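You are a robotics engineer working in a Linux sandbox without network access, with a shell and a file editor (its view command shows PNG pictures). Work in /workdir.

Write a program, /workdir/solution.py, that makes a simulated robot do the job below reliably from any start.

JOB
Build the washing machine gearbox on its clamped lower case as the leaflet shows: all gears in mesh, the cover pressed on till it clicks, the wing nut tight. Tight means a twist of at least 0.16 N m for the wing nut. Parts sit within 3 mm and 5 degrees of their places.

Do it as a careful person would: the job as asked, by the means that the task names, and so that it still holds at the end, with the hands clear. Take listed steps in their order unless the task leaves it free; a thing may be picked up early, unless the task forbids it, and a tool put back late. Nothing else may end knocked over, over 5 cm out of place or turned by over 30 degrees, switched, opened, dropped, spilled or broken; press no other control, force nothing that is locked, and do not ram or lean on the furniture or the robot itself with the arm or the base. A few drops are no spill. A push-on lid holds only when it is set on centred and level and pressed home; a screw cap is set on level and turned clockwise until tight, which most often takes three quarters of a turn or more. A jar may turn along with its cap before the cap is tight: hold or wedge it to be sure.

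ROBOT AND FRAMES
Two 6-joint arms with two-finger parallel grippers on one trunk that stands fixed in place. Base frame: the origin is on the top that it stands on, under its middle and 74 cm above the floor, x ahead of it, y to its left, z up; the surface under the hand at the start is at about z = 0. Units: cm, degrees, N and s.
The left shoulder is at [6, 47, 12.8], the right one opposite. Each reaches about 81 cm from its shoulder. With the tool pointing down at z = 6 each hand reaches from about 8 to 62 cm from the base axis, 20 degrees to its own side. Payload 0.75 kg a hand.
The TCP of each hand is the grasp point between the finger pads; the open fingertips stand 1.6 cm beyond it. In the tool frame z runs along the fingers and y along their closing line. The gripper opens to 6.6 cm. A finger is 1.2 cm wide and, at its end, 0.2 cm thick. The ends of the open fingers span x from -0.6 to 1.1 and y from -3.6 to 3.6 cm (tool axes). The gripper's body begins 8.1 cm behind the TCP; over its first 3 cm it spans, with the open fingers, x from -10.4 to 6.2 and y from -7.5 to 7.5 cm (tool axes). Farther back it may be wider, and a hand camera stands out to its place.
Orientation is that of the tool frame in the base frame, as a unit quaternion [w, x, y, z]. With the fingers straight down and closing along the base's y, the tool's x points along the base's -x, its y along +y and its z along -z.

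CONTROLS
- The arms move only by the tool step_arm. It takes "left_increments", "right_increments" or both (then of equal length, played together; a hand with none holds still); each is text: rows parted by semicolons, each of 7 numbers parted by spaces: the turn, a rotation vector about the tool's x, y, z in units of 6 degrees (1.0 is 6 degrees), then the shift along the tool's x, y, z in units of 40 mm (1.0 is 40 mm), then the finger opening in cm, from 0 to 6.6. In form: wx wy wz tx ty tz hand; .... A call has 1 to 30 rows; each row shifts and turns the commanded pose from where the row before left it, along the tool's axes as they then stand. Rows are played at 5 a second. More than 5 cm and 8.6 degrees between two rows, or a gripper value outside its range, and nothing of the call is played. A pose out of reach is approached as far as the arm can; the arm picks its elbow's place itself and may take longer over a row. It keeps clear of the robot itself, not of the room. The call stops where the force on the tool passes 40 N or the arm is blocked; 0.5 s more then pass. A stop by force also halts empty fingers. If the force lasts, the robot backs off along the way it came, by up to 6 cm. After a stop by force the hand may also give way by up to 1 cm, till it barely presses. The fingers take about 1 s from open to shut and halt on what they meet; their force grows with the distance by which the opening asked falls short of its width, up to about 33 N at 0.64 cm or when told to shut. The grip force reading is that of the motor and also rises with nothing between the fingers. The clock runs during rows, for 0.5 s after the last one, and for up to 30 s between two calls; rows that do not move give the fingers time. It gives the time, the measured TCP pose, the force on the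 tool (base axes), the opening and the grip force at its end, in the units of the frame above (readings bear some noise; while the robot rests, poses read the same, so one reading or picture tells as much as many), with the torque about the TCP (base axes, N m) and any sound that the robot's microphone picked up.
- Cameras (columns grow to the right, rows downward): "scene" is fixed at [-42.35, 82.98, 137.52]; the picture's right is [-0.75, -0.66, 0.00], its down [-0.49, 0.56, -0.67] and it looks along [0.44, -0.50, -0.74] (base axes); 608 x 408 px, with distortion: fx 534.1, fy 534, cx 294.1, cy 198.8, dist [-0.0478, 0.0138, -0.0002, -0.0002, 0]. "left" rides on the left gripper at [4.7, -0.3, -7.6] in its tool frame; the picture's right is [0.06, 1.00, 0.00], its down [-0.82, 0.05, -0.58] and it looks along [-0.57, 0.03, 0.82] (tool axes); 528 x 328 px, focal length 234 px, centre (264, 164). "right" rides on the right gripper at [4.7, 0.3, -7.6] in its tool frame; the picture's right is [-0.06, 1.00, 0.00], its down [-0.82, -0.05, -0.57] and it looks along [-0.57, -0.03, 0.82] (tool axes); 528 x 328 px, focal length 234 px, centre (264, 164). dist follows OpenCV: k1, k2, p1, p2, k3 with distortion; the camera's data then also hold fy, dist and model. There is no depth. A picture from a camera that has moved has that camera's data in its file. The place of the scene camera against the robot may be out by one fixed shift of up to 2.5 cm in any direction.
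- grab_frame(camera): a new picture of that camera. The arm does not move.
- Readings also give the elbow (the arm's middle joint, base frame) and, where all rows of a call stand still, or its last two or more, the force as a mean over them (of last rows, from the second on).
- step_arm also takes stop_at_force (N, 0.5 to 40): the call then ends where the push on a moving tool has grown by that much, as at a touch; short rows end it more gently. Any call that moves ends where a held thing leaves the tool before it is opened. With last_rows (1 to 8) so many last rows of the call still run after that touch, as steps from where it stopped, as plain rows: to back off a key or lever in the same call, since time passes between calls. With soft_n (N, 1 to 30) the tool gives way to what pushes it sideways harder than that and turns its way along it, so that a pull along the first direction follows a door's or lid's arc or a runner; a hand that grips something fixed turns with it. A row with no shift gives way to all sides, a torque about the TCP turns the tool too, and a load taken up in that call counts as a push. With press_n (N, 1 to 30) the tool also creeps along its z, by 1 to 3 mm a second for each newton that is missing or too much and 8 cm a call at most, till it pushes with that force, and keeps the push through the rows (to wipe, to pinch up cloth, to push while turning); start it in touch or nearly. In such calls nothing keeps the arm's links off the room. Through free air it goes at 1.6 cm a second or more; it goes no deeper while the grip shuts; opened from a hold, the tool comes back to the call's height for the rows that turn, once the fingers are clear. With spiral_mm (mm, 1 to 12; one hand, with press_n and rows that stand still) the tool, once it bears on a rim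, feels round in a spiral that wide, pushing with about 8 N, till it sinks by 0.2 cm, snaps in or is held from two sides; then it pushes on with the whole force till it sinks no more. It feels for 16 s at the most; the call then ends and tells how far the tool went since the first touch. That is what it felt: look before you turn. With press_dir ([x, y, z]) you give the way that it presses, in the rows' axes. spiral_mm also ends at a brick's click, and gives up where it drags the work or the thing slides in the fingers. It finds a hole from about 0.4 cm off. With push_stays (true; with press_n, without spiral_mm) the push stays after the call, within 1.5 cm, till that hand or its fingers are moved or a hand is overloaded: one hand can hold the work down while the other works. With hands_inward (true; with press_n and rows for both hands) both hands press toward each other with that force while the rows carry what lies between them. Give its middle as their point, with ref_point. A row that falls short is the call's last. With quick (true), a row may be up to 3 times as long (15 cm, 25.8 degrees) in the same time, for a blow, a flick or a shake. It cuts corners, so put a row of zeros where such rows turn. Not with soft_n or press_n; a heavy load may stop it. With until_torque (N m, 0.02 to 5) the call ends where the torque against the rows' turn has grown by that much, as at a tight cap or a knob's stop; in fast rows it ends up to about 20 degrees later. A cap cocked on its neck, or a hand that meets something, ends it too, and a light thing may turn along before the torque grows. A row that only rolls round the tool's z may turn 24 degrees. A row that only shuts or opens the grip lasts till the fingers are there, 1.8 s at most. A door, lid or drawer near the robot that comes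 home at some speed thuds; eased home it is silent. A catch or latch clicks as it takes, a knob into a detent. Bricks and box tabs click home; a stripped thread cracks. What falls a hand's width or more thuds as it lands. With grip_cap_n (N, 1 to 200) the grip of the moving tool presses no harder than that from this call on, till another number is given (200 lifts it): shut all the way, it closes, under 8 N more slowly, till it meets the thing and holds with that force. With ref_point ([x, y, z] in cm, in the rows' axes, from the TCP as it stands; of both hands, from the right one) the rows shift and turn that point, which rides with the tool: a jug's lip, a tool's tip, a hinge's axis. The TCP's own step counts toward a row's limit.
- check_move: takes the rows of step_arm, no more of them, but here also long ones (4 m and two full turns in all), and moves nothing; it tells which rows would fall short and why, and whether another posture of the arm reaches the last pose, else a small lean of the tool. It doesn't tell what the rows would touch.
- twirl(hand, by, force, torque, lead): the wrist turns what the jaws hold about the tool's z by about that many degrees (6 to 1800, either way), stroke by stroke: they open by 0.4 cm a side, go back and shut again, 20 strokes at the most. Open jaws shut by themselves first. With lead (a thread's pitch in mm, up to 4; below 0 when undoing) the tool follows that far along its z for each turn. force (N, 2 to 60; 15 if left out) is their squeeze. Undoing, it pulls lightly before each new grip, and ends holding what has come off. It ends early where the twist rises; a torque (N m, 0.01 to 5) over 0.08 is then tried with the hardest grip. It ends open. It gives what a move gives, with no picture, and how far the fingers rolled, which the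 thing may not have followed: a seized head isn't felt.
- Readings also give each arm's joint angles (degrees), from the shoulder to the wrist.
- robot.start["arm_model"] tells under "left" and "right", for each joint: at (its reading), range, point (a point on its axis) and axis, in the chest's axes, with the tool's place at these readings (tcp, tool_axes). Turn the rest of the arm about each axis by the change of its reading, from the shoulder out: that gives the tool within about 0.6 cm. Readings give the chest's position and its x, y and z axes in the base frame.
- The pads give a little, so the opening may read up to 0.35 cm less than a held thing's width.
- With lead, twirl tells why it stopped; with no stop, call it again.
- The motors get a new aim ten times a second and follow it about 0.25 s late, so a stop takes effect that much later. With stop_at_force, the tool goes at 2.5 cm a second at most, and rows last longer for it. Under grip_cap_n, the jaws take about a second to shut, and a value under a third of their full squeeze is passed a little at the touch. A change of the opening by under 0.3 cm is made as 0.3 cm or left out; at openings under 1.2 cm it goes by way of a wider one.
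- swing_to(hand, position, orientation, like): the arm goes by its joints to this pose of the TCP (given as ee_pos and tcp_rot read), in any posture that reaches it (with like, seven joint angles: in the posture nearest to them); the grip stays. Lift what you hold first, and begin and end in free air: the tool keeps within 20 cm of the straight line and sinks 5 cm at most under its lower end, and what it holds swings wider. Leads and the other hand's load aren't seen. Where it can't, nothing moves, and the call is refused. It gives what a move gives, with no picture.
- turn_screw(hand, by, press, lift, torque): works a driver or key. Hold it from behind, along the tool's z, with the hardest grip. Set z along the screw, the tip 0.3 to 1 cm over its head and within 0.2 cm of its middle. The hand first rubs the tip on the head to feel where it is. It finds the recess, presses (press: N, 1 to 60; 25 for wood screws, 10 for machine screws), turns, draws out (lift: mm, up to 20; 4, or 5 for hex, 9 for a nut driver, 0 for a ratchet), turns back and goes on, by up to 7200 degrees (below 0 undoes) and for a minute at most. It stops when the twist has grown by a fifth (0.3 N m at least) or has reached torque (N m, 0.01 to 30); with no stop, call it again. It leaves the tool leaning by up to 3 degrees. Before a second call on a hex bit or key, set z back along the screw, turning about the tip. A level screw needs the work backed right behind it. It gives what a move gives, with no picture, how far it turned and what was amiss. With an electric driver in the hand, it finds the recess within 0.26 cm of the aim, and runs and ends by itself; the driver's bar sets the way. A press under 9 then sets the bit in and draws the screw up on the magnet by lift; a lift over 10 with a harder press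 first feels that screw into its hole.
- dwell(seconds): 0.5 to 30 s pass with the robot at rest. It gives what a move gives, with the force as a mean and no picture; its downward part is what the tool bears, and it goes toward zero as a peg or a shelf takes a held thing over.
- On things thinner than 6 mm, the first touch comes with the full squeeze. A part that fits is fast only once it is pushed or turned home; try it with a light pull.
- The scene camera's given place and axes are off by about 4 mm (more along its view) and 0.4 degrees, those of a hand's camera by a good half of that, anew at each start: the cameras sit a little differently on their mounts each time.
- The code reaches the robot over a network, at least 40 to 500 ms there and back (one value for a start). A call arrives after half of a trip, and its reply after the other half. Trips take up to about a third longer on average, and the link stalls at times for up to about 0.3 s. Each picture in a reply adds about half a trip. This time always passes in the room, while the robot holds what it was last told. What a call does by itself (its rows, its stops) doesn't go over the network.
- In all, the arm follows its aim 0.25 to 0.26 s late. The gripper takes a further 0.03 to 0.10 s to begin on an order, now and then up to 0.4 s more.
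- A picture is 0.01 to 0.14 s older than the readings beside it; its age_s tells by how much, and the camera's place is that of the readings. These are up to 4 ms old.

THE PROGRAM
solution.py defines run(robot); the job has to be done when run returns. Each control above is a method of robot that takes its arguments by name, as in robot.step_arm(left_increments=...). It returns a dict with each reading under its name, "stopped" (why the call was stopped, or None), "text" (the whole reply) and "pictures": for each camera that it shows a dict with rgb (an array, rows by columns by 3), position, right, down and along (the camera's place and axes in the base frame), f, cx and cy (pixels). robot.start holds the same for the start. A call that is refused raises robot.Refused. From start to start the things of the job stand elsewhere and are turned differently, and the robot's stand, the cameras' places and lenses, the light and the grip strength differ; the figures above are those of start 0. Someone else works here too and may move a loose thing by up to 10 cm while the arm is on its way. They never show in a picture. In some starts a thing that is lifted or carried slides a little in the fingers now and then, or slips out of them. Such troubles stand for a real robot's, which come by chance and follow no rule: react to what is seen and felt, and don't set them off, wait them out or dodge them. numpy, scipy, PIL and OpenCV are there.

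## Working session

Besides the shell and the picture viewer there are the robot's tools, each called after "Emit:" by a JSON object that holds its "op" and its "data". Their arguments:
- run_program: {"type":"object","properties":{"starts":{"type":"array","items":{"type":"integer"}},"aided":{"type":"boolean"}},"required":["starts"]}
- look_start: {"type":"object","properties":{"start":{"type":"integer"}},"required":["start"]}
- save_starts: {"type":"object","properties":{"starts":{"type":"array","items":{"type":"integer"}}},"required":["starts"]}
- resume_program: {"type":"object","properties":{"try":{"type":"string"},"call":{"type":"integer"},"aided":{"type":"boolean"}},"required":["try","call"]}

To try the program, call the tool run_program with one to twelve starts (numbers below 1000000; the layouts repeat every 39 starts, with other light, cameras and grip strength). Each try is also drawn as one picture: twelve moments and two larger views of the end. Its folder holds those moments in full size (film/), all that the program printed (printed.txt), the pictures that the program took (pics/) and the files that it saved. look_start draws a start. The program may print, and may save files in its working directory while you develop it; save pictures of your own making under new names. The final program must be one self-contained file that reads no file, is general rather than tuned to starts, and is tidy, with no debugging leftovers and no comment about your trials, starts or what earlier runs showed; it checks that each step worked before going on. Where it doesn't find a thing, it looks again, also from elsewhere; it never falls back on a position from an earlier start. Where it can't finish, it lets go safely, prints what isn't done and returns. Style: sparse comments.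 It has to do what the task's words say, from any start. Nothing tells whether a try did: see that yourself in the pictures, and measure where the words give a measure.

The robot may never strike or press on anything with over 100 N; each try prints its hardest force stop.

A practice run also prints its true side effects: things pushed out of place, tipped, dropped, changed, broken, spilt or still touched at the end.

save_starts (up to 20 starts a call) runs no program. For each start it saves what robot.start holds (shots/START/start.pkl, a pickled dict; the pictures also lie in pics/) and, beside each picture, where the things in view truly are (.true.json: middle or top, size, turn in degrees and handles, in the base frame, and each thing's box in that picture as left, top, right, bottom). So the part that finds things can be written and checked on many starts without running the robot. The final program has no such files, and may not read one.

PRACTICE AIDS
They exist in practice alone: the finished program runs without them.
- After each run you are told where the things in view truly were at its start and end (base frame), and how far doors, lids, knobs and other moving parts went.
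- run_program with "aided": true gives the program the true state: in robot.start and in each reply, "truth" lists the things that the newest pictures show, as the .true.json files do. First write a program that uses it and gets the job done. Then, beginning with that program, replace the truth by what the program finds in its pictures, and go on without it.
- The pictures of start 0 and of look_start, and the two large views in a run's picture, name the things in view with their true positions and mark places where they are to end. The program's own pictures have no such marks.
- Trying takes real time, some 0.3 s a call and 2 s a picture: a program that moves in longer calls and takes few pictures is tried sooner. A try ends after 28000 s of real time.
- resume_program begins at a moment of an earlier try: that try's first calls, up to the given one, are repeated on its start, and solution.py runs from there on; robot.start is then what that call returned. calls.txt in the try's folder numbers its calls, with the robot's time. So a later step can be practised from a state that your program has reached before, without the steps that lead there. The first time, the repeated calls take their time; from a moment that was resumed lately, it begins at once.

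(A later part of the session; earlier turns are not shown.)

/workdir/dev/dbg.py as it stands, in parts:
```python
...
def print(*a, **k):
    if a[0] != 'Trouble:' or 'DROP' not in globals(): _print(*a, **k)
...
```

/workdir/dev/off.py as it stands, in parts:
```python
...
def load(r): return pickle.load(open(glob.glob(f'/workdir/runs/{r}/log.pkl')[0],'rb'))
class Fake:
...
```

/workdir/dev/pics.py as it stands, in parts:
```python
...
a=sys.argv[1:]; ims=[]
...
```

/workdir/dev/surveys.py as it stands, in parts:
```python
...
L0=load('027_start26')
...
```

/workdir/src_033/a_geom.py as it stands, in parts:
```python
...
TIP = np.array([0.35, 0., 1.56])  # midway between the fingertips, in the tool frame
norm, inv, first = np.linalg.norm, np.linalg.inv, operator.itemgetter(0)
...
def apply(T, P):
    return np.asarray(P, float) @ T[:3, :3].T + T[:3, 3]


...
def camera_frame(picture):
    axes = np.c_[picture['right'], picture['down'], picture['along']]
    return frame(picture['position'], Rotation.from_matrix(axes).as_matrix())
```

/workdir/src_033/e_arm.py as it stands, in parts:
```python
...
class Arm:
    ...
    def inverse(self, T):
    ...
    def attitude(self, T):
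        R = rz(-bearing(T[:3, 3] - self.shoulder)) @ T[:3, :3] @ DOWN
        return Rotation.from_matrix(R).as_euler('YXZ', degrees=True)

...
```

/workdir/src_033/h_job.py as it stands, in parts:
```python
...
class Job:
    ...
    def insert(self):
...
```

Emit:
{"op": "run_program", "data": {"starts": [513356,302148,354973,519923,80266,659452,695558,711177,169258,951344,135144,697425]}}

```text
start 513356: the program ran to its end; ended at 1356 s after 551 calls; force stops 0; side effects: none; picture: runs/033_start513356/film.png
truly, at the start (base frame, cm): planet carrier middle [29.7, 30.5, 1.6], turned -23.0 degrees; planet gear middle [29.8, -0.4, 1.2], turned 13.0 degrees; planet gear middle [33.7, 14.8, 1.2], turned -22.0 degrees; planet gear middle [38.5, 4.6, 1.2], turned -157.0 degrees; planet gear middle [16.9, 2.5, 1.2], turned 16.0 degrees; sun gear shaft middle [42.0, 15.7, 4.0], turned -174.0 degrees; ring gear middle [54.9, 25.3, 0.8], turned 11.0 degrees; belt pulley middle [15.2, -21.0, 1.1], turned 10.0 degrees; gearbox cover middle [38.6, -27.2, 1.4], turned -86.0 degrees; wing nut middle [16.3, -8.2, 1.1], turned 90.0 degrees; buzzer middle [42.7, 45.5, 1.8], turned -90.0 degrees; white relay middle [37.7, 46.7, 1.9], turned -90.0 degrees; control card middle [42.7, 51.0, 2.5], turned -90.0 degrees; rectifier module middle [37.7, 53.0, 2.1], turned -90.0 degrees; ceramic fuse middle [32.7, 52.5, 2.1], turned -90.0 degrees; pink parts block middle [37.7, 52.5, 1.2], turned -90.0 degrees
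truly, at the end (base frame, cm): ring gear middle [38.7, -6.0, 3.8], turned -90.0 degrees; belt pulley middle [38.7, -6.0, 8.7], turned -52.0 degrees; gearbox cover middle [38.7, -6.0, 6.0], turned -90.0 degrees; wing nut middle [38.7, -6.0, 10.9], turned 22.0 degrees; buzzer middle [42.7, 45.5, 1.8], turned -90.0 degrees; white relay middle [37.7, 46.7, 1.9], turned -90.0 degrees; control card middle [42.7, 51.0, 2.5], turned -90.0 degrees; pink parts block middle [37.7, 52.5, 1.2], turned -90.0 degrees; leaflet middle [63.5, -6.7, 13.3], turned -88.0 degrees
The gearbox is built.

start 302148: the program ran to its end; ended at 1050 s after 448 calls; force stops 0; side effects: none; picture: runs/033_start302148/film.png
truly, at the start (base frame, cm): planet carrier middle [45.8, -0.4, 1.6], turned 0.0 degrees; planet gear middle [30.4, -9.6, 1.2], turned -144.0 degrees; planet gear middle [17.0, 0.6, 1.2], turned 42.0 degrees; planet gear middle [29.0, -28.9, 1.2], turned -64.0 degrees; planet gear middle [32.7, 8.5, 1.2], turned 151.0 degrees; sun gear shaft middle [30.8, 1.1, 4.0], turned 29.0 degrees; ring gear middle [57.4, 16.3, 0.8], turned 25.0 degrees; belt pulley middle [18.7, -31.5, 1.1], turned 2.0 degrees; gearbox cover middle [41.0, -39.5, 1.4], turned -97.0 degrees; wing nut middle [22.7, -20.4, 1.1], turned 176.0 degrees; white relay middle [37.7, 36.7, 1.9], turned -90.0 degrees; leaflet middle [63.0, -15.0, 13.3], turned -94.0 degrees; buzzer middle [42.7, 35.5, 1.8], turned -90.0 degrees; control card middle [42.7, 41.0, 2.5], turned -90.0 degrees; ceramic fuse middle [32.7, 42.5, 2.1], turned -90.0 degrees; rectifier module middle [37.7, 43.0, 2.1], turned -90.0 degrees
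truly, at the end (base frame, cm): planet carrier middle [38.7, -16.0, 3.8], turned -2.0 degrees; planet gear middle [38.9, -13.0, 4.2], turned 10.0 degrees; planet gear middle [35.7, -15.8, 4.2], turned 130.0 degrees; sun gear shaft middle [38.7, -16.0, 7.0], turned -18.0 degrees; ring gear middle [38.7, -16.0, 3.8], turned -90.0 degrees; belt pulley middle [38.7, -16.0, 8.7], turned -17.0 degrees; gearbox cover middle [38.7, -16.0, 6.0], turned -90.0 degrees; wing nut middle [38.7, -16.0, 10.9], turned -152.0 degrees; control card middle [42.7, 41.0, 2.5], turned -90.0 degrees; rectifier module middle [37.7, 43.0, 2.1], turned -90.0 degrees; black film capacitor middle [42.7, 48.0, 2.5], turned -90.0 degrees; white relay middle [37.7, 36.7, 1.9], turned -90.0 degrees; buzzer middle [42.7, 35.5, 1.8], turned -90.0 degrees; blue can capacitor middle [37.7, 48.7, 2.4], turned -90.0 degrees; ceramic fuse middle [32.7, 42.5, 2.1], turned -90.0 degrees; pink parts block middle [37.7, 42.5, 1.2], turned -90.0 degrees
The gearbox is built.

start 354973: the program ran to its end; ended at 1139 s after 495 calls; force stops 0; side effects: none; picture: runs/033_start354973/film.png
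truly, at the start (base frame, cm): planet carrier middle [46.6, -2.5, 1.6], turned 95.0 degrees; planet gear middle [19.1, -5.0, 1.2], turned -17.0 degrees; planet gear middle [55.7, 23.2, 1.2], turned 91.0 degrees; planet gear middle [27.9, -17.1, 1.2], turned -1.0 degrees; planet gear middle [30.0, -7.4, 1.2], turned -21.0 degrees; sun gear shaft middle [11.4, 6.2, 4.0], turned 49.0 degrees; ring gear middle [46.0, 13.1, 0.8], turned 91.0 degrees; belt pulley middle [29.6, -50.7, 1.1], turned 52.0 degrees; gearbox cover middle [17.3, -19.5, 1.4], turned 179.0 degrees; wing nut middle [29.4, -0.5, 1.1], turned 87.0 degrees; white relay middle [37.7, 36.7, 1.9], turned -90.0 degrees; ceramic fuse middle [32.7, 42.5, 2.1], turned -90.0 degrees; rectifier module middle [37.7, 43.0, 2.1], turned -90.0 degrees; pink parts block middle [37.7, 42.5, 1.2], turned -90.0 degrees; leaflet middle [63.3, -18.0, 13.3], turned -88.0 degrees; blue can capacitor middle [37.7, 48.7, 2.4], turned -90.0 degrees
truly, at the end (base frame, cm): ring gear middle [38.7, -16.0, 3.8], turned 90.0 degrees; belt pulley middle [38.7, -16.0, 8.7], turned 85.0 degrees; gearbox cover middle [38.7, -16.0, 6.0], turned 90.0 degrees; wing nut middle [38.7, -16.0, 10.9], turned 28.0 degrees; control card middle [42.7, 41.0, 2.5], turned -90.0 degrees; rectifier module middle [37.7, 43.0, 2.1], turned -90.0 degrees; black film capacitor middle [42.7, 48.0, 2.5], turned -90.0 degrees; white relay middle [37.7, 36.7, 1.9], turned -90.0 degrees; buzzer middle [42.7, 35.5, 1.8], turned -90.0 degrees; ceramic fuse middle [32.7, 42.5, 2.1], turned -90.0 degrees; pink parts block middle [37.7, 42.5, 1.2], turned -90.0 degrees; leaflet middle [63.3, -18.0, 13.3], turned -88.0 degrees; leaflet middle [63.8,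 68.0, 13.3], turned -90.0 degrees
The gearbox is built.

start 519923: the program ran to its end; ended at 1171 s after 532 calls; force stops 0; side effects: none; picture: runs/033_start519923/film.png
truly, at the start (base frame, cm): planet carrier middle [41.4, 6.8, 1.6], turned -85.0 degrees; planet gear middle [18.3, -15.5, 1.2], turned -58.0 degrees; planet gear middle [22.5, 5.8, 1.2], turned 109.0 degrees; planet gear middle [23.4, -3.5, 1.2], turned 107.0 degrees; planet gear middle [38.6, -18.1, 1.2], turned -25.0 degrees; sun gear shaft middle [26.4, 27.9, 4.0], turned -162.0 degrees; ring gear middle [42.2, 27.7, 0.8], turned -35.0 degrees; belt pulley middle [17.3, -30.7, 1.1], turned 151.0 degrees; gearbox cover middle [44.2, -33.8, 1.4], turned -83.0 degrees; wing nut middle [13.3, -1.2, 1.1], turned 167.0 degrees; leaflet middle [62.7, -7.0, 13.3], turned -88.0 degrees; white relay middle [37.7, 46.7, 1.9], turned -90.0 degrees; buzzer middle [42.7, 45.5, 1.8], turned -90.0 degrees; control card middle [42.7, 51.0, 2.5], turned -90.0 degrees; rectifier module middle [37.7, 53.0, 2.1], turned -90.0 degrees
truly, at the end (base frame, cm): planet carrier middle [38.7, -6.0, 3.8], turned 178.0 degrees; planet gear middle [38.9, -3.0, 4.2], turned 100.0 degrees; planet gear middle [35.7, -5.9, 4.2], turned 10.0 degrees; sun gear shaft middle [38.7, -6.0, 7.0], turned 132.0 degrees; ring gear middle [38.7, -6.0, 3.8], turned -90.0 degrees; belt pulley middle [38.7, -6.0, 8.7], turned 74.0 degrees; gearbox cover middle [38.7, -6.0, 6.0], turned -90.0 degrees; wing nut middle [38.7, -6.0, 10.9], turned -153.0 degrees; buzzer middle [42.7, 45.5, 1.8], turned -90.0 degrees; white relay middle [37.7, 46.7, 1.9], turned -90.0 degrees; control card middle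 [42.7, 51.0, 2.5], turned -90.0 degrees; rectifier module middle [37.7, 53.0, 2.1], turned -90.0 degrees; ceramic fuse middle [32.7, 52.5, 2.1], turned -90.0 degrees; pink parts block middle [37.7, 52.5, 1.2], turned -90.0 degrees; black film capacitor middle [42.7, 58.0, 2.5], turned -90.0 degrees; blue can capacitor middle [37.7, 58.7, 2.4], turned -90.0 degrees
Trouble: the right arm stopped: stopped in row 13 (right hand): the held thing left the tool; the commanded pose is now the measured one
The gearbox is built.

start 80266: the program ran to its end; ended at 1101 s after 469 calls; force stops 0; side effects: none; picture: runs/033_start80266/film.png
truly, at the start (base frame, cm): planet carrier middle [19.1, -18.3, 1.6], turned 96.0 degrees; planet gear middle [21.8, -7.0, 1.2], turned -151.0 degrees; planet gear middle [31.0, 0.0, 1.2], turned 17.0 degrees; planet gear middle [25.0, 2.1, 1.2], turned 95.0 degrees; planet gear middle [37.1, -12.0, 1.2], turned -135.0 degrees; sun gear shaft middle [28.1, -13.3, 4.0], turned 78.0 degrees; ring gear middle [47.6, 5.7, 0.8], turned 80.0 degrees; belt pulley middle [35.2, -60.0, 1.1], turned 55.0 degrees; gearbox cover middle [36.7, -42.4, 1.4], turned 139.0 degrees; wing nut middle [22.1, -52.3, 1.1], turned 6.0 degrees; white relay middle [37.7, 26.7, 1.9], turned -90.0 degrees; buzzer middle [42.7, 25.5, 1.8], turned -90.0 degrees; leaflet middle [62.4, -27.2, 13.3], turned -97.0 degrees; ceramic fuse middle [32.7, 32.5, 2.1], turned -90.0 degrees; control card middle [42.7, 31.0, 2.5], turned -90.0 degrees; rectifier module middle [37.7, 33.0, 2.1], turned -90.0 degrees
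truly, at the end (base frame, cm): planet carrier middle [38.7, -26.0, 3.8], turned 88.0 degrees; planet gear middle [35.7, -25.9, 4.2], turned 10.0 degrees; planet gear middle [38.8, -23.0, 4.2], turned 70.0 degrees; planet gear middle [41.7, -26.2, 4.2], turned -140.0 degrees; sun gear shaft middle [38.7, -26.0, 7.0], turned 42.0 degrees; ring gear middle [38.7, -26.0, 3.8], turned 90.0 degrees; belt pulley middle [38.7, -26.0, 8.7], turned 87.0 degrees; gearbox cover middle [38.7, -26.0, 6.0], turned 90.0 degrees; wing nut middle [38.7, -26.0, 10.9], turned 13.0 degrees; black film capacitor middle [42.7, 38.0, 2.5], turned -90.0 degrees; blue can capacitor middle [37.7, 38.7, 2.4], turned -90.0 degrees; rectifier module middle [37.7, 33.0, 2.1], turned -90.0 degrees; control card middle [42.7, 31.0, 2.5], turned -90.0 degrees; ceramic fuse middle [32.7, 32.5, 2.1], turned -90.0 degrees; pink parts block middle [37.7, 32.5, 1.2], turned -90.0 degrees; white relay middle [37.7, 26.7, 1.9], turned -90.0 degrees
Trouble: the belt pulley does not show in its seat
The gearbox is built.

start 659452: the program ran to its end; ended at 1151 s after 544 calls; force stops 0; side effects: none; picture: runs/033_start659452/film.png
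truly, at the start (base frame, cm): planet carrier middle [44.9, 16.6, 1.6], turned 95.0 degrees; planet gear middle [19.8, -10.4, 1.2], turned -31.0 degrees; planet gear middle [11.4, 18.1, 1.2], turned 34.0 degrees; planet gear middle [15.4, 2.2, 1.2], turned 160.0 degrees; planet gear middle [47.2, 2.5, 1.2], turned 26.0 degrees; sun gear shaft middle [34.5, 11.7, 4.0], turned 57.0 degrees; ring gear middle [53.7, 32.2, 0.8], turned -108.0 degrees; belt pulley middle [20.5, -31.3, 1.1], turned 173.0 degrees; gearbox cover middle [47.3, -23.4, 1.4], turned -96.0 degrees; wing nut middle [36.7, -40.8, 1.1], turned -121.0 degrees; white relay middle [37.7, 46.7, 1.9], turned -90.0 degrees; buzzer middle [42.7, 45.5, 1.8], turned -90.0 degrees; leaflet middle [64.8, -1.2, 13.3], turned -90.0 degrees; control card middle [42.7, 51.0, 2.5], turned -90.0 degrees; ceramic fuse middle [32.7, 52.5, 2.1], turned -90.0 degrees; rectifier module middle [37.7, 53.0, 2.1], turned -90.0 degrees
truly, at the end (base frame, cm): planet carrier middle [38.7, -6.0, 3.8], turned -2.0 degrees; ring gear middle [38.7, -6.0, 3.8], turned -90.0 degrees; belt pulley middle [38.7, -6.0, 8.7], turned 108.0 degrees; gearbox cover middle [38.7, -6.0, 6.0], turned -90.0 degrees; wing nut middle [38.7, -6.0, 10.9], turned -158.0 degrees; buzzer middle [42.7, 45.5, 1.8], turned -90.0 degrees; white relay middle [37.7, 46.7, 1.9], turned -90.0 degrees; control card middle [42.7, 51.0, 2.5], turned -90.0 degrees; rectifier module middle [37.7, 53.0, 2.1], turned -90.0 degrees; pink parts block middle [37.7, 52.5, 1.2], turned -90.0 degrees; ceramic fuse middle [32.7, 52.5, 2.1], turned -90.0 degrees; black film capacitor middle [42.7, 58.0, 2.5], turned -90.0 degrees; blue can capacitor middle [37.7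, 58.7, 2.4], turned -90.0 degrees
Trouble: the planet carrier is not where it was
Trouble: a pose is beyond the right arm
Trouble: a pose is beyond the right arm
Trouble: a pose is beyond the right arm
The gearbox is built.

start 695558: the program ran to its end; ended at 1070 s after 512 calls; force stops 0; side effects: none; picture: runs/033_start695558/film.png
truly, at the start (base frame, cm): planet carrier middle [28.3, -4.5, 1.6], turned -94.0 degrees; planet gear middle [21.8, -38.3, 1.2], turned -129.0 degrees; planet gear middle [17.0, -9.6, 1.2], turned -103.0 degrees; planet gear middle [33.7, -34.2, 1.2], turned 118.0 degrees; planet gear middle [18.7, -2.9, 1.2], turned -142.0 degrees; sun gear shaft middle [24.5, 10.9, 4.0], turned 4.0 degrees; ring gear middle [37.5, 17.6, 0.8], turned -25.0 degrees; belt pulley middle [19.5, -19.6, 1.1], turned 45.0 degrees; gearbox cover middle [29.9, -49.4, 1.4], turned 176.0 degrees; wing nut middle [38.5, -63.0, 1.1], turned 74.0 degrees; black film capacitor middle [37.7, 43.0, 2.5], turned -90.0 degrees; blue can capacitor middle [32.7, 43.7, 2.4], turned -90.0 degrees; control card middle [37.7, 36.0, 2.5], turned -90.0 degrees; pink parts block middle [32.7, 37.5, 1.2], turned -90.0 degrees; buzzer middle [37.7, 30.5, 1.8], turned -90.0 degrees; white relay middle [32.7, 31.7, 1.9], turned -90.0 degrees
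truly, at the end (base frame, cm): ring gear middle [33.7, -21.0, 3.8], turned -90.0 degrees; belt pulley middle [33.7, -21.0, 8.7], turned -7.0 degrees; gearbox cover middle [33.7, -21.0, 6.0], turned -90.0 degrees; wing nut middle [33.7, -21.0, 10.9], turned 26.0 degrees; black film capacitor middle [37.7, 43.0, 2.5], turned -90.0 degrees; control card middle [37.7, 36.0, 2.5], turned -90.0 degrees; blue can capacitor middle [32.7, 43.7, 2.4], turned -90.0 degrees; rectifier module middle [32.7, 38.0, 2.1], turned -90.0 degrees; buzzer middle [37.7, 30.5, 1.8], turned -90.0 degrees; pink parts block middle [32.7, 37.5, 1.2], turned -90.0 degrees; white relay middle [32.7, 31.7, 1.9], turned -90.0 degrees; ceramic fuse middle [27.7, 37.5, 2.1], turned -90.0 degrees; leaflet middle [59.1, -19.1, 13.3], turned -88.0 degrees; leaflet middle [58.8, 63.0, 13.3], turned -90.0 degrees
Trouble: the cover is not where it was
Trouble: the wing nut is not where it was
The gearbox is built.

start 711177: the program ran to its end; ended at 1180 s after 475 calls; force stops 0; side effects: none; picture: runs/033_start711177/film.png
truly, at the start (base frame, cm): planet carrier middle [43.1, -3.1, 1.6], turned 150.0 degrees; planet gear middle [28.8, 20.0, 1.2], turned 22.0 degrees; planet gear middle [29.2, -8.2, 1.2], turned -153.0 degrees; planet gear middle [17.6, -13.5, 1.2], turned -18.0 degrees; planet gear middle [47.6, -23.0, 1.2], turned -18.0 degrees; sun gear shaft middle [28.9, 3.7, 4.0], turned 36.0 degrees; ring gear middle [45.3, 22.6, 0.8], turned 168.0 degrees; belt pulley middle [31.4, -44.5, 1.1], turned 91.0 degrees; gearbox cover middle [43.5, -37.5, 1.4], turned 85.0 degrees; wing nut middle [25.3, -19.5, 1.1], turned -81.0 degrees; buzzer middle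 [42.7, 35.5, 1.8], turned -90.0 degrees; white relay middle [37.7, 36.7, 1.9], turned -90.0 degrees; leaflet middle [63.0, -22.7, 13.3], turned -90.0 degrees; control card middle [42.7, 41.0, 2.5], turned -90.0 degrees; ceramic fuse middle [32.7, 42.5, 2.1], turned -90.0 degrees; rectifier module middle [37.7, 43.0, 2.1], turned -90.0 degrees
truly, at the end (base frame, cm): ring gear middle [38.7, -16.0, 3.8], turned 90.0 degrees; belt pulley middle [38.7, -16.0, 8.7], turned 109.0 degrees; gearbox cover middle [38.7, -16.0, 6.0], turned 90.0 degrees; wing nut middle [38.7, -16.0, 10.9], turned -146.0 degrees; control card middle [42.7, 41.0, 2.5], turned -90.0 degrees; rectifier module middle [37.7, 43.0, 2.1], turned -90.0 degrees; white relay middle [37.7, 36.7, 1.9], turned -90.0 degrees; black film capacitor middle [42.7, 48.0, 2.5], turned -90.0 degrees; blue can capacitor middle [37.7, 48.7, 2.4], turned -90.0 degrees; ceramic fuse middle [32.7, 42.5, 2.1], turned -90.0 degrees; pink parts block middle [37.7, 42.5, 1.2], turned -90.0 degrees; leaflet middle [63.0, -22.7, 13.3], turned -90.0 degrees; leaflet middle [63.8, 68.0, 13.3], turned -90.0 degrees
The gearbox is built.

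start 169258: the program ran to its end; ended at 1006 s after 477 calls; force stops 0; side effects: none; picture: runs/033_start169258/film.png
truly, at the start (base frame, cm): planet carrier middle [33.3, 8.8, 1.6], turned -107.0 degrees; planet gear middle [29.9, -11.6, 1.2], turned 174.0 degrees; planet gear middle [7.4, 6.4, 1.2], turned -137.0 degrees; planet gear middle [23.5, -1.6, 1.2], turned -37.0 degrees; planet gear middle [20.8, 6.9, 1.2], turned -140.0 degrees; sun gear shaft middle [20.4, -9.4, 4.0], turned 109.0 degrees; ring gear middle [40.3, 26.7, 0.8], turned 160.0 degrees; belt pulley middle [30.7, -27.0, 1.1], turned -92.0 degrees; gearbox cover middle [56.1, -38.2, 1.4], turned -167.0 degrees; wing nut middle [28.4, -19.0, 1.1], turned -24.0 degrees; leaflet middle [57.8, -6.6, 13.3], turned -88.0 degrees; white relay middle [37.7, 46.7, 1.9], turned -90.0 degrees; buzzer middle [42.7, 45.5, 1.8], turned -90.0 degrees; control card middle [42.7, 51.0, 2.5], turned -90.0 degrees; ceramic fuse middle [32.7, 52.5, 2.1], turned -90.0 degrees; rectifier module middle [37.7, 53.0, 2.1], turned -90.0 degrees
truly, at the end (base frame, cm): ring gear middle [38.7, -6.0, 3.8], turned 90.0 degrees; belt pulley middle [38.7, -6.0, 8.7], turned -105.0 degrees; gearbox cover middle [38.7, -6.0, 6.0], turned -90.0 degrees; wing nut middle [38.7, -6.0, 10.9], turned 28.0 degrees; buzzer middle [42.7, 45.5, 1.8], turned -90.0 degrees; white relay middle [37.7, 46.7, 1.9], turned -90.0 degrees; control card middle [42.7, 51.0, 2.5], turned -90.0 degrees; rectifier module middle [37.7, 53.0, 2.1], turned -90.0 degrees; pink parts block middle [37.7, 52.5, 1.2], turned -90.0 degrees; ceramic fuse middle [32.7, 52.5, 2.1], turned -90.0 degrees; leaflet middle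 [57.8, -6.6, 13.3], turned -88.0 degrees
The gearbox is built.

start 951344: the program ran to its end; ended at 1247 s after 540 calls; force stops 0; side effects: none; picture: runs/033_start951344/film.png
truly, at the start (base frame, cm): planet carrier middle [46.7, 7.1, 1.6], turned -76.0 degrees; planet gear middle [37.2, 27.3, 1.2], turned 20.0 degrees; planet gear middle [21.4, -22.3, 1.2], turned 153.0 degrees; planet gear middle [33.8, 1.5, 1.2], turned 161.0 degrees; planet gear middle [30.4, 17.0, 1.2], turned -130.0 degrees; sun gear shaft middle [49.1, 27.2, 4.0], turned -67.0 degrees; ring gear middle [20.5, 2.1, 0.8], turned -70.0 degrees; belt pulley middle [39.2, -42.6, 1.1], turned 83.0 degrees; gearbox cover middle [43.9, -26.9, 1.4], turned -71.0 degrees; wing nut middle [14.9, -14.0, 1.1], turned 44.0 degrees; leaflet middle [64.4, -8.3, 13.3], turned -89.0 degrees; white relay middle [37.7, 41.7, 1.9], turned -90.0 degrees
truly, at the end (base frame, cm): sun gear shaft middle [38.7, -11.0, 7.0], turned 12.0 degrees; ring gear middle [38.7, -11.0, 3.8], turned -90.0 degrees; belt pulley middle [38.7, -11.0, 8.7], turned 98.0 degrees; gearbox cover middle [38.7, -11.0, 6.0], turned -90.0 degrees; wing nut middle [38.7, -11.0, 10.9], turned 29.0 degrees; buzzer middle [42.7, 40.5, 1.8], turned -90.0 degrees; control card middle [42.7, 46.0, 2.5], turned -90.0 degrees; white relay middle [37.7, 41.7, 1.9], turned -90.0 degrees; rectifier module middle [37.7, 48.0, 2.1], turned -90.0 degrees; black film capacitor middle [42.7, 53.0, 2.5], turned -90.0 degrees; pink parts block middle [37.7, 47.5, 1.2], turned -90.0 degrees; blue can capacitor middle [37.7, 53.7, 2.4], turned -90.0 degrees; leaflet middle [63.8, 73.0, 13.3], turned -90.0 degrees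; leaflet middle [64.4, -8.3, 13.3], turned -89.0 degrees
The gearbox is built.

start 135144: the program ran to its end; ended at 1032 s after 506 calls; force stops 0; side effects: none; picture: runs/033_start135144/film.png
truly, at the start (base frame, cm): planet carrier middle [28.1, -6.7, 1.6], turned -142.0 degrees; planet gear middle [26.9, -33.9, 1.2], turned -79.0 degrees; planet gear middle [19.1, -29.7, 1.2], turned 39.0 degrees; planet gear middle [26.1, 14.8, 1.2], turned -125.0 degrees; planet gear middle [17.5, -1.4, 1.2], turned 30.0 degrees; sun gear shaft middle [21.3, -20.3, 4.0], turned -161.0 degrees; ring gear middle [42.2, 18.0, 0.8], turned 165.0 degrees; belt pulley middle [30.6, -57.2, 1.1], turned 95.0 degrees; gearbox cover middle [36.8, -39.5, 1.4], turned -94.0 degrees; wing nut middle [9.3, -31.6, 1.1], turned 170.0 degrees; black film capacitor middle [37.7, 43.0, 2.5], turned -90.0 degrees; blue can capacitor middle [32.7, 43.7, 2.4], turned -90.0 degrees; control card middle [37.7, 36.0, 2.5], turned -90.0 degrees; pink parts block middle [32.7, 37.5, 1.2], turned -90.0 degrees; buzzer middle [37.7, 30.5, 1.8], turned -90.0 degrees; leaflet middle [58.8, 63.0, 13.3], turned -90.0 degrees
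truly, at the end (base frame, cm): ring gear middle [33.7, -21.0, 3.8], turned 90.0 degrees; belt pulley middle [33.8, -21.0, 8.7], turned 139.0 degrees; gearbox cover middle [33.7, -21.0, 6.0], turned -90.0 degrees; wing nut middle [33.7, -21.0, 10.9], turned 30.0 degrees; black film capacitor middle [37.7, 43.0, 2.5], turned -90.0 degrees; blue can capacitor middle [32.7, 43.7, 2.4], turned -90.0 degrees; pink parts block middle [32.7, 37.5, 1.2], turned -90.0 degrees; leaflet middle [58.8, 63.0, 13.3], turned -90.0 degrees; leaflet middle [57.7, -13.7, 13.3], turned -90.0 degrees
The gearbox is built.

start 697425: the program ran to its end; ended at 1099 s after 528 calls; force stops 0; side effects: none; picture: runs/033_start697425/film.png
truly, at the start (base frame, cm): planet carrier middle [36.5, 9.6, 1.6], turned -67.0 degrees; planet gear middle [14.2, -7.7, 1.2], turned 79.0 degrees; planet gear middle [17.2, 6.3, 1.2], turned 144.0 degrees; planet gear middle [30.4, 34.1, 1.2], turned -94.0 degrees; planet gear middle [11.7, 24.3, 1.2], turned 152.0 degrees; sun gear shaft middle [15.8, 12.6, 4.0], turned -15.0 degrees; ring gear middle [47.9, 28.6, 0.8], turned 39.0 degrees; belt pulley middle [43.5, -39.7, 1.1], turned 101.0 degrees; gearbox cover middle [26.0, -24.9, 1.4], turned -104.0 degrees; wing nut middle [13.2, -34.4, 1.1], turned 64.0 degrees; leaflet middle [53.8, -6.0, 13.3], turned -90.0 degrees; buzzer middle [32.7, 45.5, 1.8], turned -90.0 degrees; white relay middle [27.7, 46.7, 1.9], turned -90.0 degrees; control card middle [32.7, 51.0, 2.5], turned -90.0 degrees; rectifier module middle [27.7, 53.0, 2.1], turned -90.0 degrees; ceramic fuse middle [22.7, 52.5, 2.1], turned -90.0 degrees
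truly, at the end (base frame, cm): planet carrier middle [28.7, -6.0, 3.8], turned -92.0 degrees; planet gear middle [28.9, -3.0, 4.2], turned 70.0 degrees; planet gear middle [25.7, -5.8, 4.2], turned -109.0 degrees; sun gear shaft middle [28.7, -6.0, 7.0], turned -48.0 degrees; ring gear middle [28.7, -6.0, 3.8], turned 90.0 degrees; belt pulley middle [28.7, -6.0, 8.7], turned 135.0 degrees; gearbox cover middle [28.7, -6.0, 6.0], turned -90.0 degrees; wing nut middle [28.7, -6.0, 10.9], turned 42.0 degrees; buzzer middle [32.7, 45.5, 1.8], turned -90.0 degrees; control card middle [32.7, 51.0, 2.5], turned -90.0 degrees; white relay middle [27.7, 46.7, 1.9], turned -90.0 degrees; rectifier module middle [27.7, 53.0, 2.1], turned -90.0 degrees; black film capacitor middle [32.7, 58.0, 2.5], turned -90.0 degrees; pink parts block middle [27.7, 52.5, 1.2], turned -90.0 degrees; ceramic fuse middle [22.7, 52.5, 2.1], turned -90.0 degrees; blue can capacitor middle [27.7, 58.7, 2.4], turned -90.0 degrees
Trouble: the planet gear is not where it was
The gearbox is built.
```

```bash
cd /workdir; ls runs/033_start659452/film; head -c 700 runs/033_start659452/calls.txt; echo; cat dev/calls.py; cat dev/pics.py
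python3 - <<'E'
import cv2,glob,numpy as np
ims=[]
for d in sorted(glob.glob('/workdir/runs/033_*')):
    im=cv2.imread(d+'/film.png'); a=im[:200,:310].copy(); b=im[400:600,960:1270]
    cv2.putText(a,d.split('start')[-1],(180,16),0,.55,(0,0,255),2); ims.append(np.hstack([a,b]))
cv2.imwrite('/workdir/tmp/a.png',np.vstack([np.hstack(ims[i:i+3]) for i in range(0,12,3)]))
E
```

```text
00_0s.png
01_58s.png
02_105s.png
03_155s.png
04_223s.png
05_281s.png
06_389s.png
07_481s.png
08_663s.png
09_916s.png
10_1018s.png
11_1151s.png
1 0.8 s swing_to
2 4.6 s step_arm
3 5.4 s swing_to
4 9.3 s step_arm
5 9.4 s grab_frame
6 12.8 s step_arm
7 12.8 s grab_frame
8 17.2 s step_arm
9 17.2 s grab_frame
10 20.9 s step_arm
11 20.9 s grab_frame
12 42.8 s step_arm
13 47.0 s step_arm
14 47.1 s grab_frame
15 50.4 s step_arm
16 50.5 s grab_frame
17 54.6 s step_arm
18 54.7 s grab_frame
19 58.0 s step_arm
20 58.1 s grab_frame
21 81.6 s step_arm
22 82.4 s swing_to
23 87.8 s step_arm
24 87.9 s grab_frame
25 89.1 s swing_to
26 94.0 s step_arm
27 94.1 s grab_frame
28 95.2 s swing_to
29 98.9 s step_arm
30 99.0 s grab_frame
31 104.9 s step_arm
32 105.8 s swing_to
33 110.8 s step_arm
34 110.9 s grab_frame
35 112.8 s dwell
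36 113.8 s step_arm
37 
import sys; sys.path.insert(0,'/workdir/dev')
from off import *
run,lo,hi=sys.argv[1],int(sys.argv[2]),int(sys.argv[3])
L=load(run); A={n:Arm(Fake(L),n) for n in('right','left')}; n=0
for e in L:
    if e['tag']=='pic': n=e['n']
    if e['tag']=='view': A[e['arm']].error=e['error']
    if e['tag']=='call':
        n+=1
        if lo<=n<=hi:
            r=e['reply']; a=A[e['arm']]; k=e['arm']
            print(n,k[0],e['control'][:5],len(e['options'].get(k+'_increments','').split(';')),'tip',apply(a.tool(e['q']),TIP),'q',e['q'].round(),'q-aim',(e['q']-a.inverse(e['aim']))[[1,2,4]] if e['aim'] is not None else '','F',r[k+'_contact_force'],r[k+'_wrist_torque'][2],'w',r[k+'_width'])
"""pics.py RUN FROM TO ...: the program's own pictures"""
import sys,glob,cv2,numpy as np; sys.path.insert(0,'/workdir/dev')
from plot import grid
a=sys.argv[1:]; ims=[]
while a:
    run,lo,hi=a[:3]; a=a[3:]
    for f in sorted(glob.glob(f'/workdir/runs/{run}/pics/*.png')):
        n=int(f.split('/')[-1].split('_')[0])
        if int(lo)<=n<=int(hi) and 'scene' not in f:
            im=(255*(cv2.imread(f)[::-1,::-1]/255.)**.75).astype(np.uint8); im=cv2.resize(im,(396,246),interpolation=cv2.INTER_AREA)
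            cv2.putText(im,'%s #%d'%(run,n),(2,13),0,.45,(255,255,255),1); ims.append(im)
grid(ims[:16],4)
```

View /workdir/tmp/a.png

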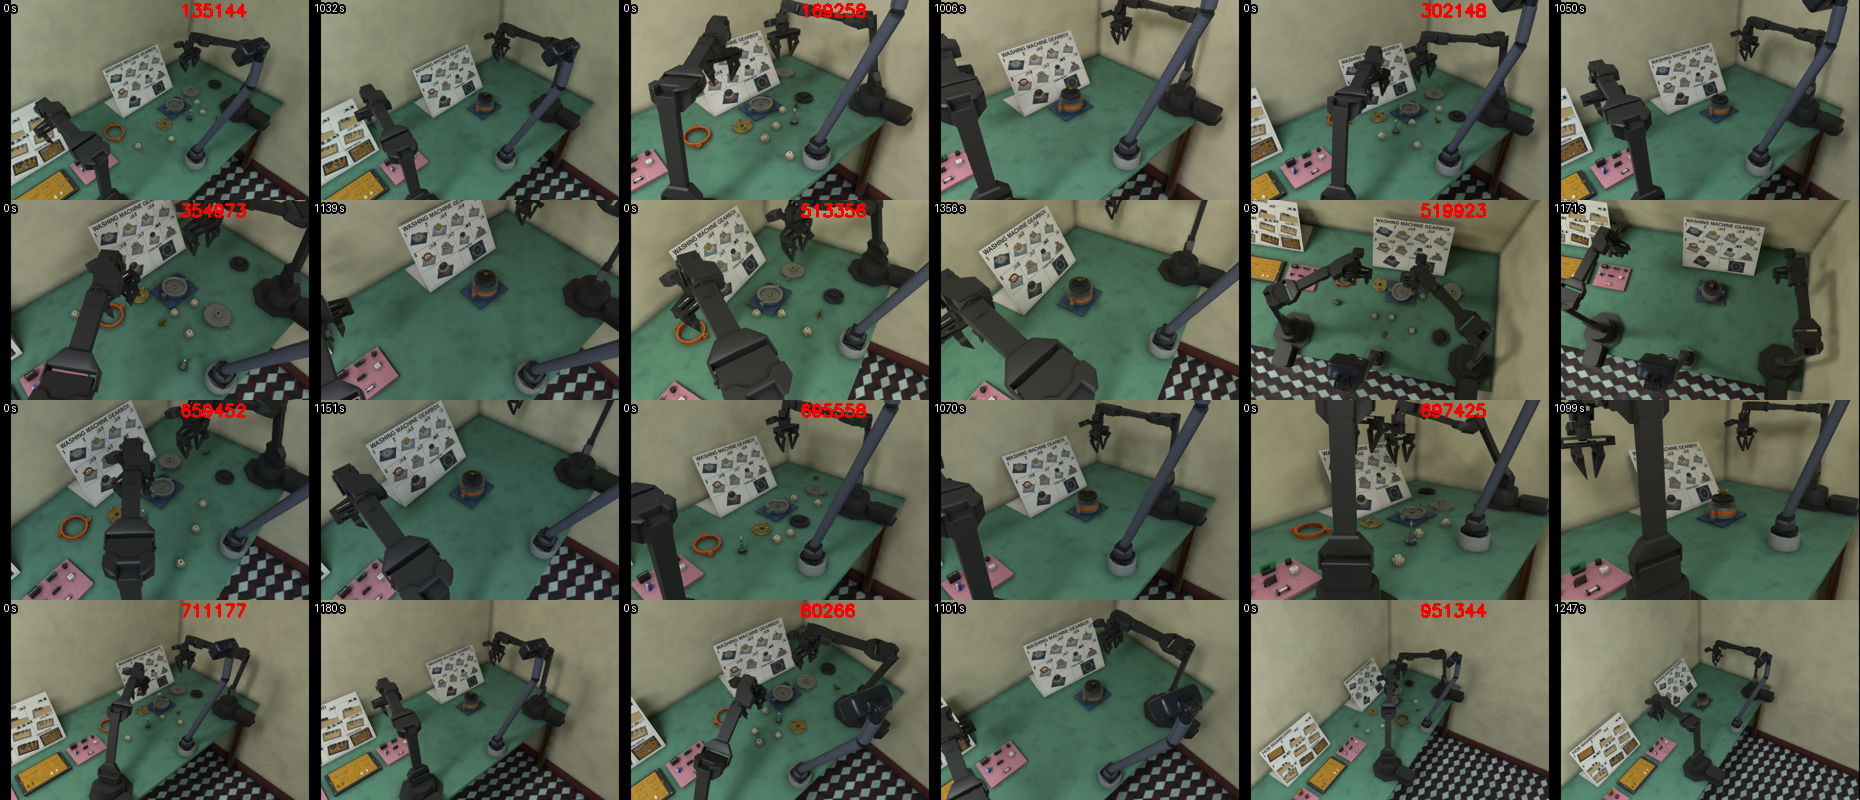

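```bash
cd /workdir; for s in 659452 80266 519923; do echo $s; grep -B4 -A4 dwell runs/033_start$s/calls.txt | tr '\n' ';'; echo; done
```

```text
659452
31 104.9 s step_arm;32 105.8 s swing_to;33 110.8 s step_arm;34 110.9 s grab_frame;35 112.8 s dwell;36 113.8 s step_arm;37 114.8 s step_arm;38 117.4 s step_arm;39 118.2 s swing_to;--;190 402.9 s grab_frame;191 408.2 s step_arm;192 410.0 s step_arm;193 410.1 s grab_frame;194 411.9 s dwell;195 412.7 s swing_to;196 414.3 s dwell;197 415.2 s swing_to;198 416.8 s dwell;199 417.8 s step_arm;200 419.0 s step_arm;201 421.2 s step_arm;202 422.0 s swing_to;
80266
287 668.3 s step_arm;288 669.7 s step_arm;289 672.1 s step_arm;290 672.4 s grab_frame;291 675.3 s dwell;292 676.5 s step_arm;293 677.9 s step_arm;294 679.9 s step_arm;295 680.8 s swing_to;
519923
43 126.1 s step_arm;44 126.3 s grab_frame;45 127.3 s swing_to;46 130.5 s step_arm;47 132.2 s dwell;48 133.0 s swing_to;49 134.1 s step_arm;50 135.2 s step_arm;51 137.6 s step_arm;
```

```bash
cd /workdir; python3 dev/pics.py 033_start659452 184 222 033_start80266 284 304; cat > tmp/q.py <<'E'
import sys; sys.path.insert(0,'/workdir/dev')
from surveys import *
job=Job(Fake(L0)); a=job.arms[0]
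for f in sorted(glob.glob('runs/033_start659452/pics/*_right.json')):
    n=int(f.split('/')[-1][:3])
    if 180<n<235:
        p=json.load(open(f)); T=camera_frame(p)@inv(a.nominal_mount); print(n,apply(T,TIP),a.inverse(T).round(1),a.attitude(T).round())
E
python3 tmp/q.py
```

```text
186 [35.93 -5.87  6.54] [ 52.9  19.   96.3   4.2  41.  -11.4] [-24.   2.   7.]
189 [11.64 18.14  6.39] [86.2 52.1 38.2 -3.9 66.8  6.8] [-23.  -3.  -4.]
191 [11.69 17.78  2.66] [86.  52.  45.6 -3.6 59.8  6.4] [-23.  -3.  -4.]
196 [11.74 17.78  1.77] [86.  52.4 46.5 -3.8 58.4  6.6] [-23.  -3.  -4.]
201 [11.64 17.92  3.59] [86.  51.6 44.7 -3.4 60.6  6.2] [-23.  -3.  -4.]
205 [39.07 -9.09  8.61] [51.1 16.3 96.4 -7.6 43.3 14.3] [-24.  -4.  -7.]
209 [38.99 -9.01  7.98] [51.3 17.  96.5 -8.  43.1 14.8] [-24.  -5.  -7.]
219 [39.34 -8.69  7.02] [51.5 17.8 98.  -9.8 39.2 16.6] [-26.  -5.  -7.]
222 [39.52 -8.66  6.92] [ 53.5  13.7 111.5 -38.2  18.5  47.6] [-41.  -8.  -7.]
226 [39.55 -8.43  6.94] [  54.7   13.6  121.7 -126.1   17.1  136.1] [-56.  -9.  -6.]
```

View /workdir/tmp/a.png

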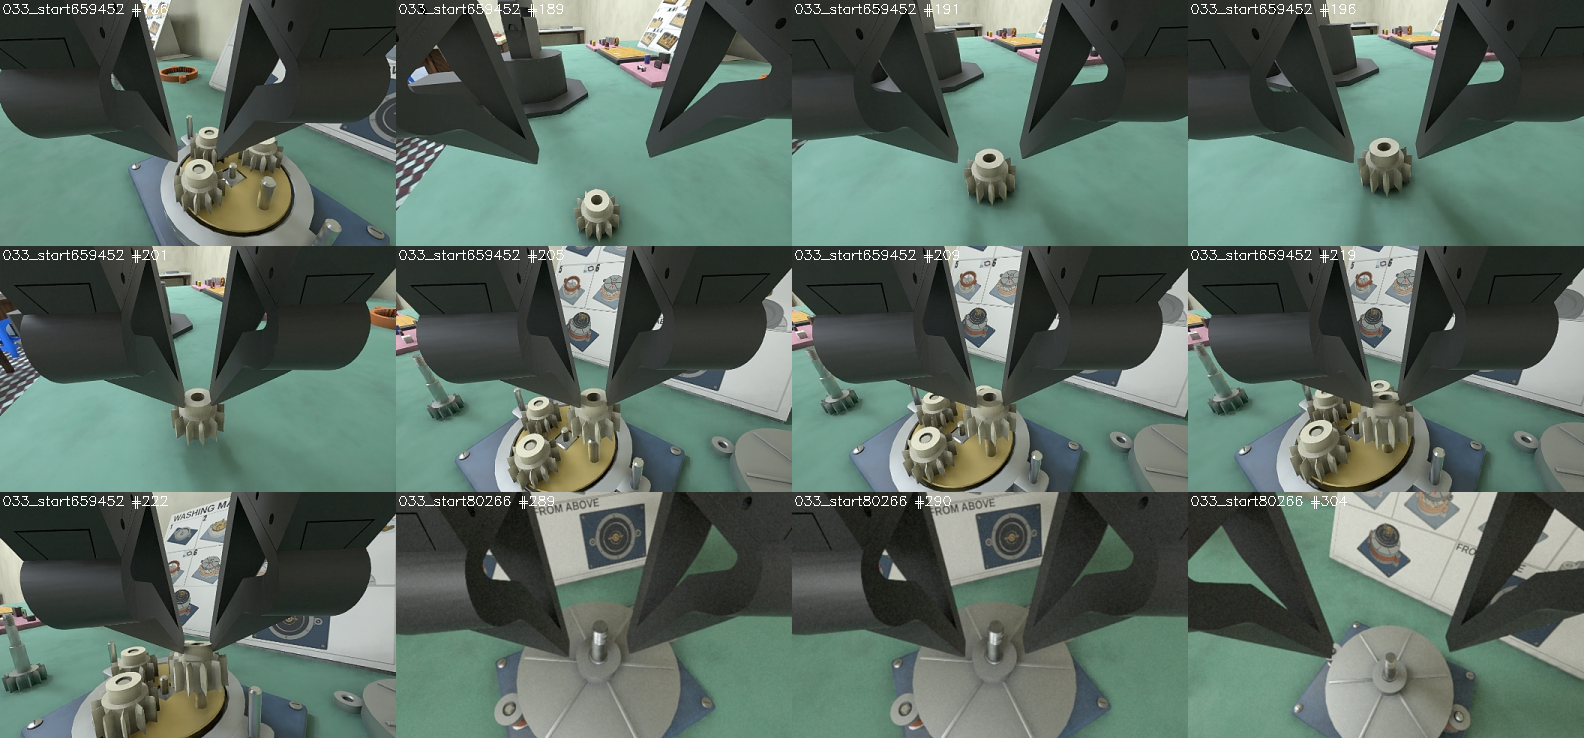

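```bash
cd /workdir; python3 - <<'E'
import glob
for s,c in((80266,290),(519923,44)):
    d='/workdir/runs/033_start%d'%s
    k=sum('grab_frame' in l and int(l.split()[0])<=c for l in open(d+'/calls.txt'))
    p=[f for f in sorted(glob.glob(d+'/pics/*.png')) if '/000_' not in f]
    print(s,[f.split('/')[-1] for f in p[k-3:k+6]])
E
ls runs/033_start659452/pics/2[2-7]*.png | xargs -n1 basename | tr '\n' ' '; sed -n 149,220p src/c_parts.py
```

```text
80266 ['319_right.png', '322_right.png', '330_right.png', '337_right.png', '340_right.png', '343_right.png', '347_right.png', '349_right.png', '351_right.png']
519923 ['046_right.png', '048_right.png', '057_right.png', '069_right.png', '073_right.png', '077_right.png', '081_right.png', '085_right.png', '090_left.png']
222_right.png 226_right.png 237_right.png 241_right.png 244_right.png 249_left.png 251_left.png 254_left.png 259_left.png 262_left.png 268_left.png 272_right.png 274_right.png 277_right.png class Kind:
    """period: its symmetry in degrees. least: the share of its edges that a sighting must show.
    faces: circles (radius, height) on its flat tops. tint: their log red/green, blue/green and
    brightness against the bench, and the spread of each."""

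    def __init__(self, name, build, radius, height, period, least, faces, tint):
        self.name, self.radius, self.height, self.period, self.least = name, radius, height, period, least
        self.shape, self.round = build(True), build(False)
        self.level, self.ears = faces[0][1], None
        self.skin = np.array([r * heading(a) + z * UP for r, z in faces for a in range(15, 360, 30)])
        self.around = np.array([(radius + 0.6) * heading(a) for a in range(0, 360, 20)])
        self.tint = np.reshape(tint, (2, 3))
        self.waists, self.rests = [], [(0, 0)]
        self.middle = self.shape.rows[:, 2].mean() * UP

    def handling(self, width, holds, seat, entries):
        """holds: fingertip places, each with the way the hand faces. seat: the height of its foot in
        the gearbox. entries: the heights above that at which it goes onto something."""
        self.width, self.holds, self.seat, self.entries = width, holds, seat, entries

    def righting(self, waists, tipping, sides):
        """waists: (width, height, facings, leans, depths) at which it can be held from any side.
        tipping: the tilt from which it falls back on its foot. sides: the tilts at which it lies still."""
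        self.waists = waists
        self.rests = [(tilt, (tilt / 10) ** 2) for tilt in np.linspace(0, tipping, 4)]
        self.rests += [(tilt, 20 + tilt / 10) for tilt in sides]

    def lowest(self, T):
        return apply(T, self.shape.rows[:, :3])[:, 2].min()

    def extent(self, T):
        """The upright cylinder round the part at T: x, y, radius, top."""
        P, middle = apply(T, self.shape.rows[:, :3]), apply(T, self.height / 2 * UP)[:2]
        return (*middle, norm(P[:, :2] - middle, axis=1).max(), P[:, 2].max())


def by_the_hub(z):
    return [(z * UP, a) for a in range(0, 360, 15)]


GREY = 0.5, 0.2, 0.3, 0.2, 0.2, 0.9
CASE = Kind('lower case', case_shape, 10.5, 5.4, 180, 0.62, [(4.95, 3.0), (3.0, 2.2)], GREY)
DRIVE = Kind('square drive', drive_shape, 1.2, 1.9, 90, 0.4, [(0.55, 0.62)], GREY)
CARRIER = Kind('planet carrier', carrier_shape, 4.2, 3.1, 90, 0.56, [(3.8, 0.78), (1.9, 0.78)],
               (0.65, -0.5, 0.3, 0.22, 0.35, 0.9))
PLANET = Kind('planet gear', planet_shape, 1.7, 2.4, 30, 0.39, [(0.65, 2.4)], (0.55, 0.05, 0.5, 0.2, 0.2, 0.5))
SUN = Kind('sun gear shaft', sun_shape, 1.7, 8.0, 30, 0.4, [(0.9, 1.6)], (0.45, 0.2, 0.0, 0.22, 0.2, 1.2))
RING = Kind('ring gear', ring_shape, 7.2, 1.6, 180, 0.4, [(5.13, 1.6)], (1.25, -0.45, -0.1, 0.5, 0.6, 1.0))
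COVER = Kind('cover', cover_shape, 7.2, 2.7, 180, 0.62, [(5.0, 1.3), (3.0, 1.3)], GREY)
PULLEY = Kind('belt pulley', pulley_shape, 4.5, 2.2, 1, 0.58, [(4.0, 1.15), (1.0, 2.2)],
              (0.5, 0.25, -0.75, 0.2, 0.2, 0.55))
NUT = Kind('wing nut', nut_shape, 2.1, 2.2, 180, 0.48, [(0.64, 1.2)], (0.7, -0.9, 0.1, 0.3, 0.65, 1.0))

RING.ears = [(ears_shape(1.6), frame()), (blank(5.6, 1.65, 4.3), frame())]
COVER.ears = [(ears_shape(0.7), frame()), (blank(5.6, 1.35), frame())]
CARRIER.handling(5.04, [(2.128 * heading(a) + 1.15 * UP, a + b) for a in range(45, 360, 90) for b in (0, 180)],
                 2.2, [1.95, 0.65])
PLANET.handling(1.77, by_the_hub(1.82), 3.0, [2.3])
SUN.handling(1.2, by_the_hub(3.0), 3.0, [2.4, 1.6])
RING.handling(1.19, [(4.89 * heading(a) + 0.55 * UP, a + 2 * wrap(a, 180)) for a in range(45, 360, 90)],
              3.0, [8.0, 1.6])
COVER.handling(2.79, [(1.6 * UP, 22.5 + a) for a in range(0, 360, 45)], 4.6, [6.4, 3.0])
PULLEY.handling(2.98, by_the_hub(1.0), 7.6, [3.4])
NUT.handling(1.7, [(0.35 * UP, 0), (0.35 * UP, 180)], 10.55, [0.45])
LEANS = range(-174, 181, 6)
PLANET.righting([(3.3, 0.8, range(15, 360, 30), LEANS, (0.5, 0.2))], 33, [90, 135])
SUN.righting([(1.2, 3.2, range(0, 360, 15), LEANS, (0.5, 0.2))], 24, [102])
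NUT.righting([(4.1, 1.6, (90, 270), LEANS, (0.5, 0.2)), (1.7, 0.6, (0, 180), LEANS, (0.5, 0.2)),
              (4.0, 1.6, (73, 107, 253, 287), [a for a in LEANS if 54 <= abs(a) <= 126], (0.8, 0.6))], 35, [90])
ORDER = [CARRIER] + [PLANET] * 4 + [SUN, RING, COVER, PULLEY, NUT]
KEYED = CARRIER, RING, COVER
KINDS = CASE, RING, COVER, PULLEY, CARRIER, PLANET, NUT, SUN
```

```bash
cd /workdir; python3 dev/pics.py 033_start659452 226 244 033_start80266 319 343 033_start519923 046 077
```

```text
(no output)
```

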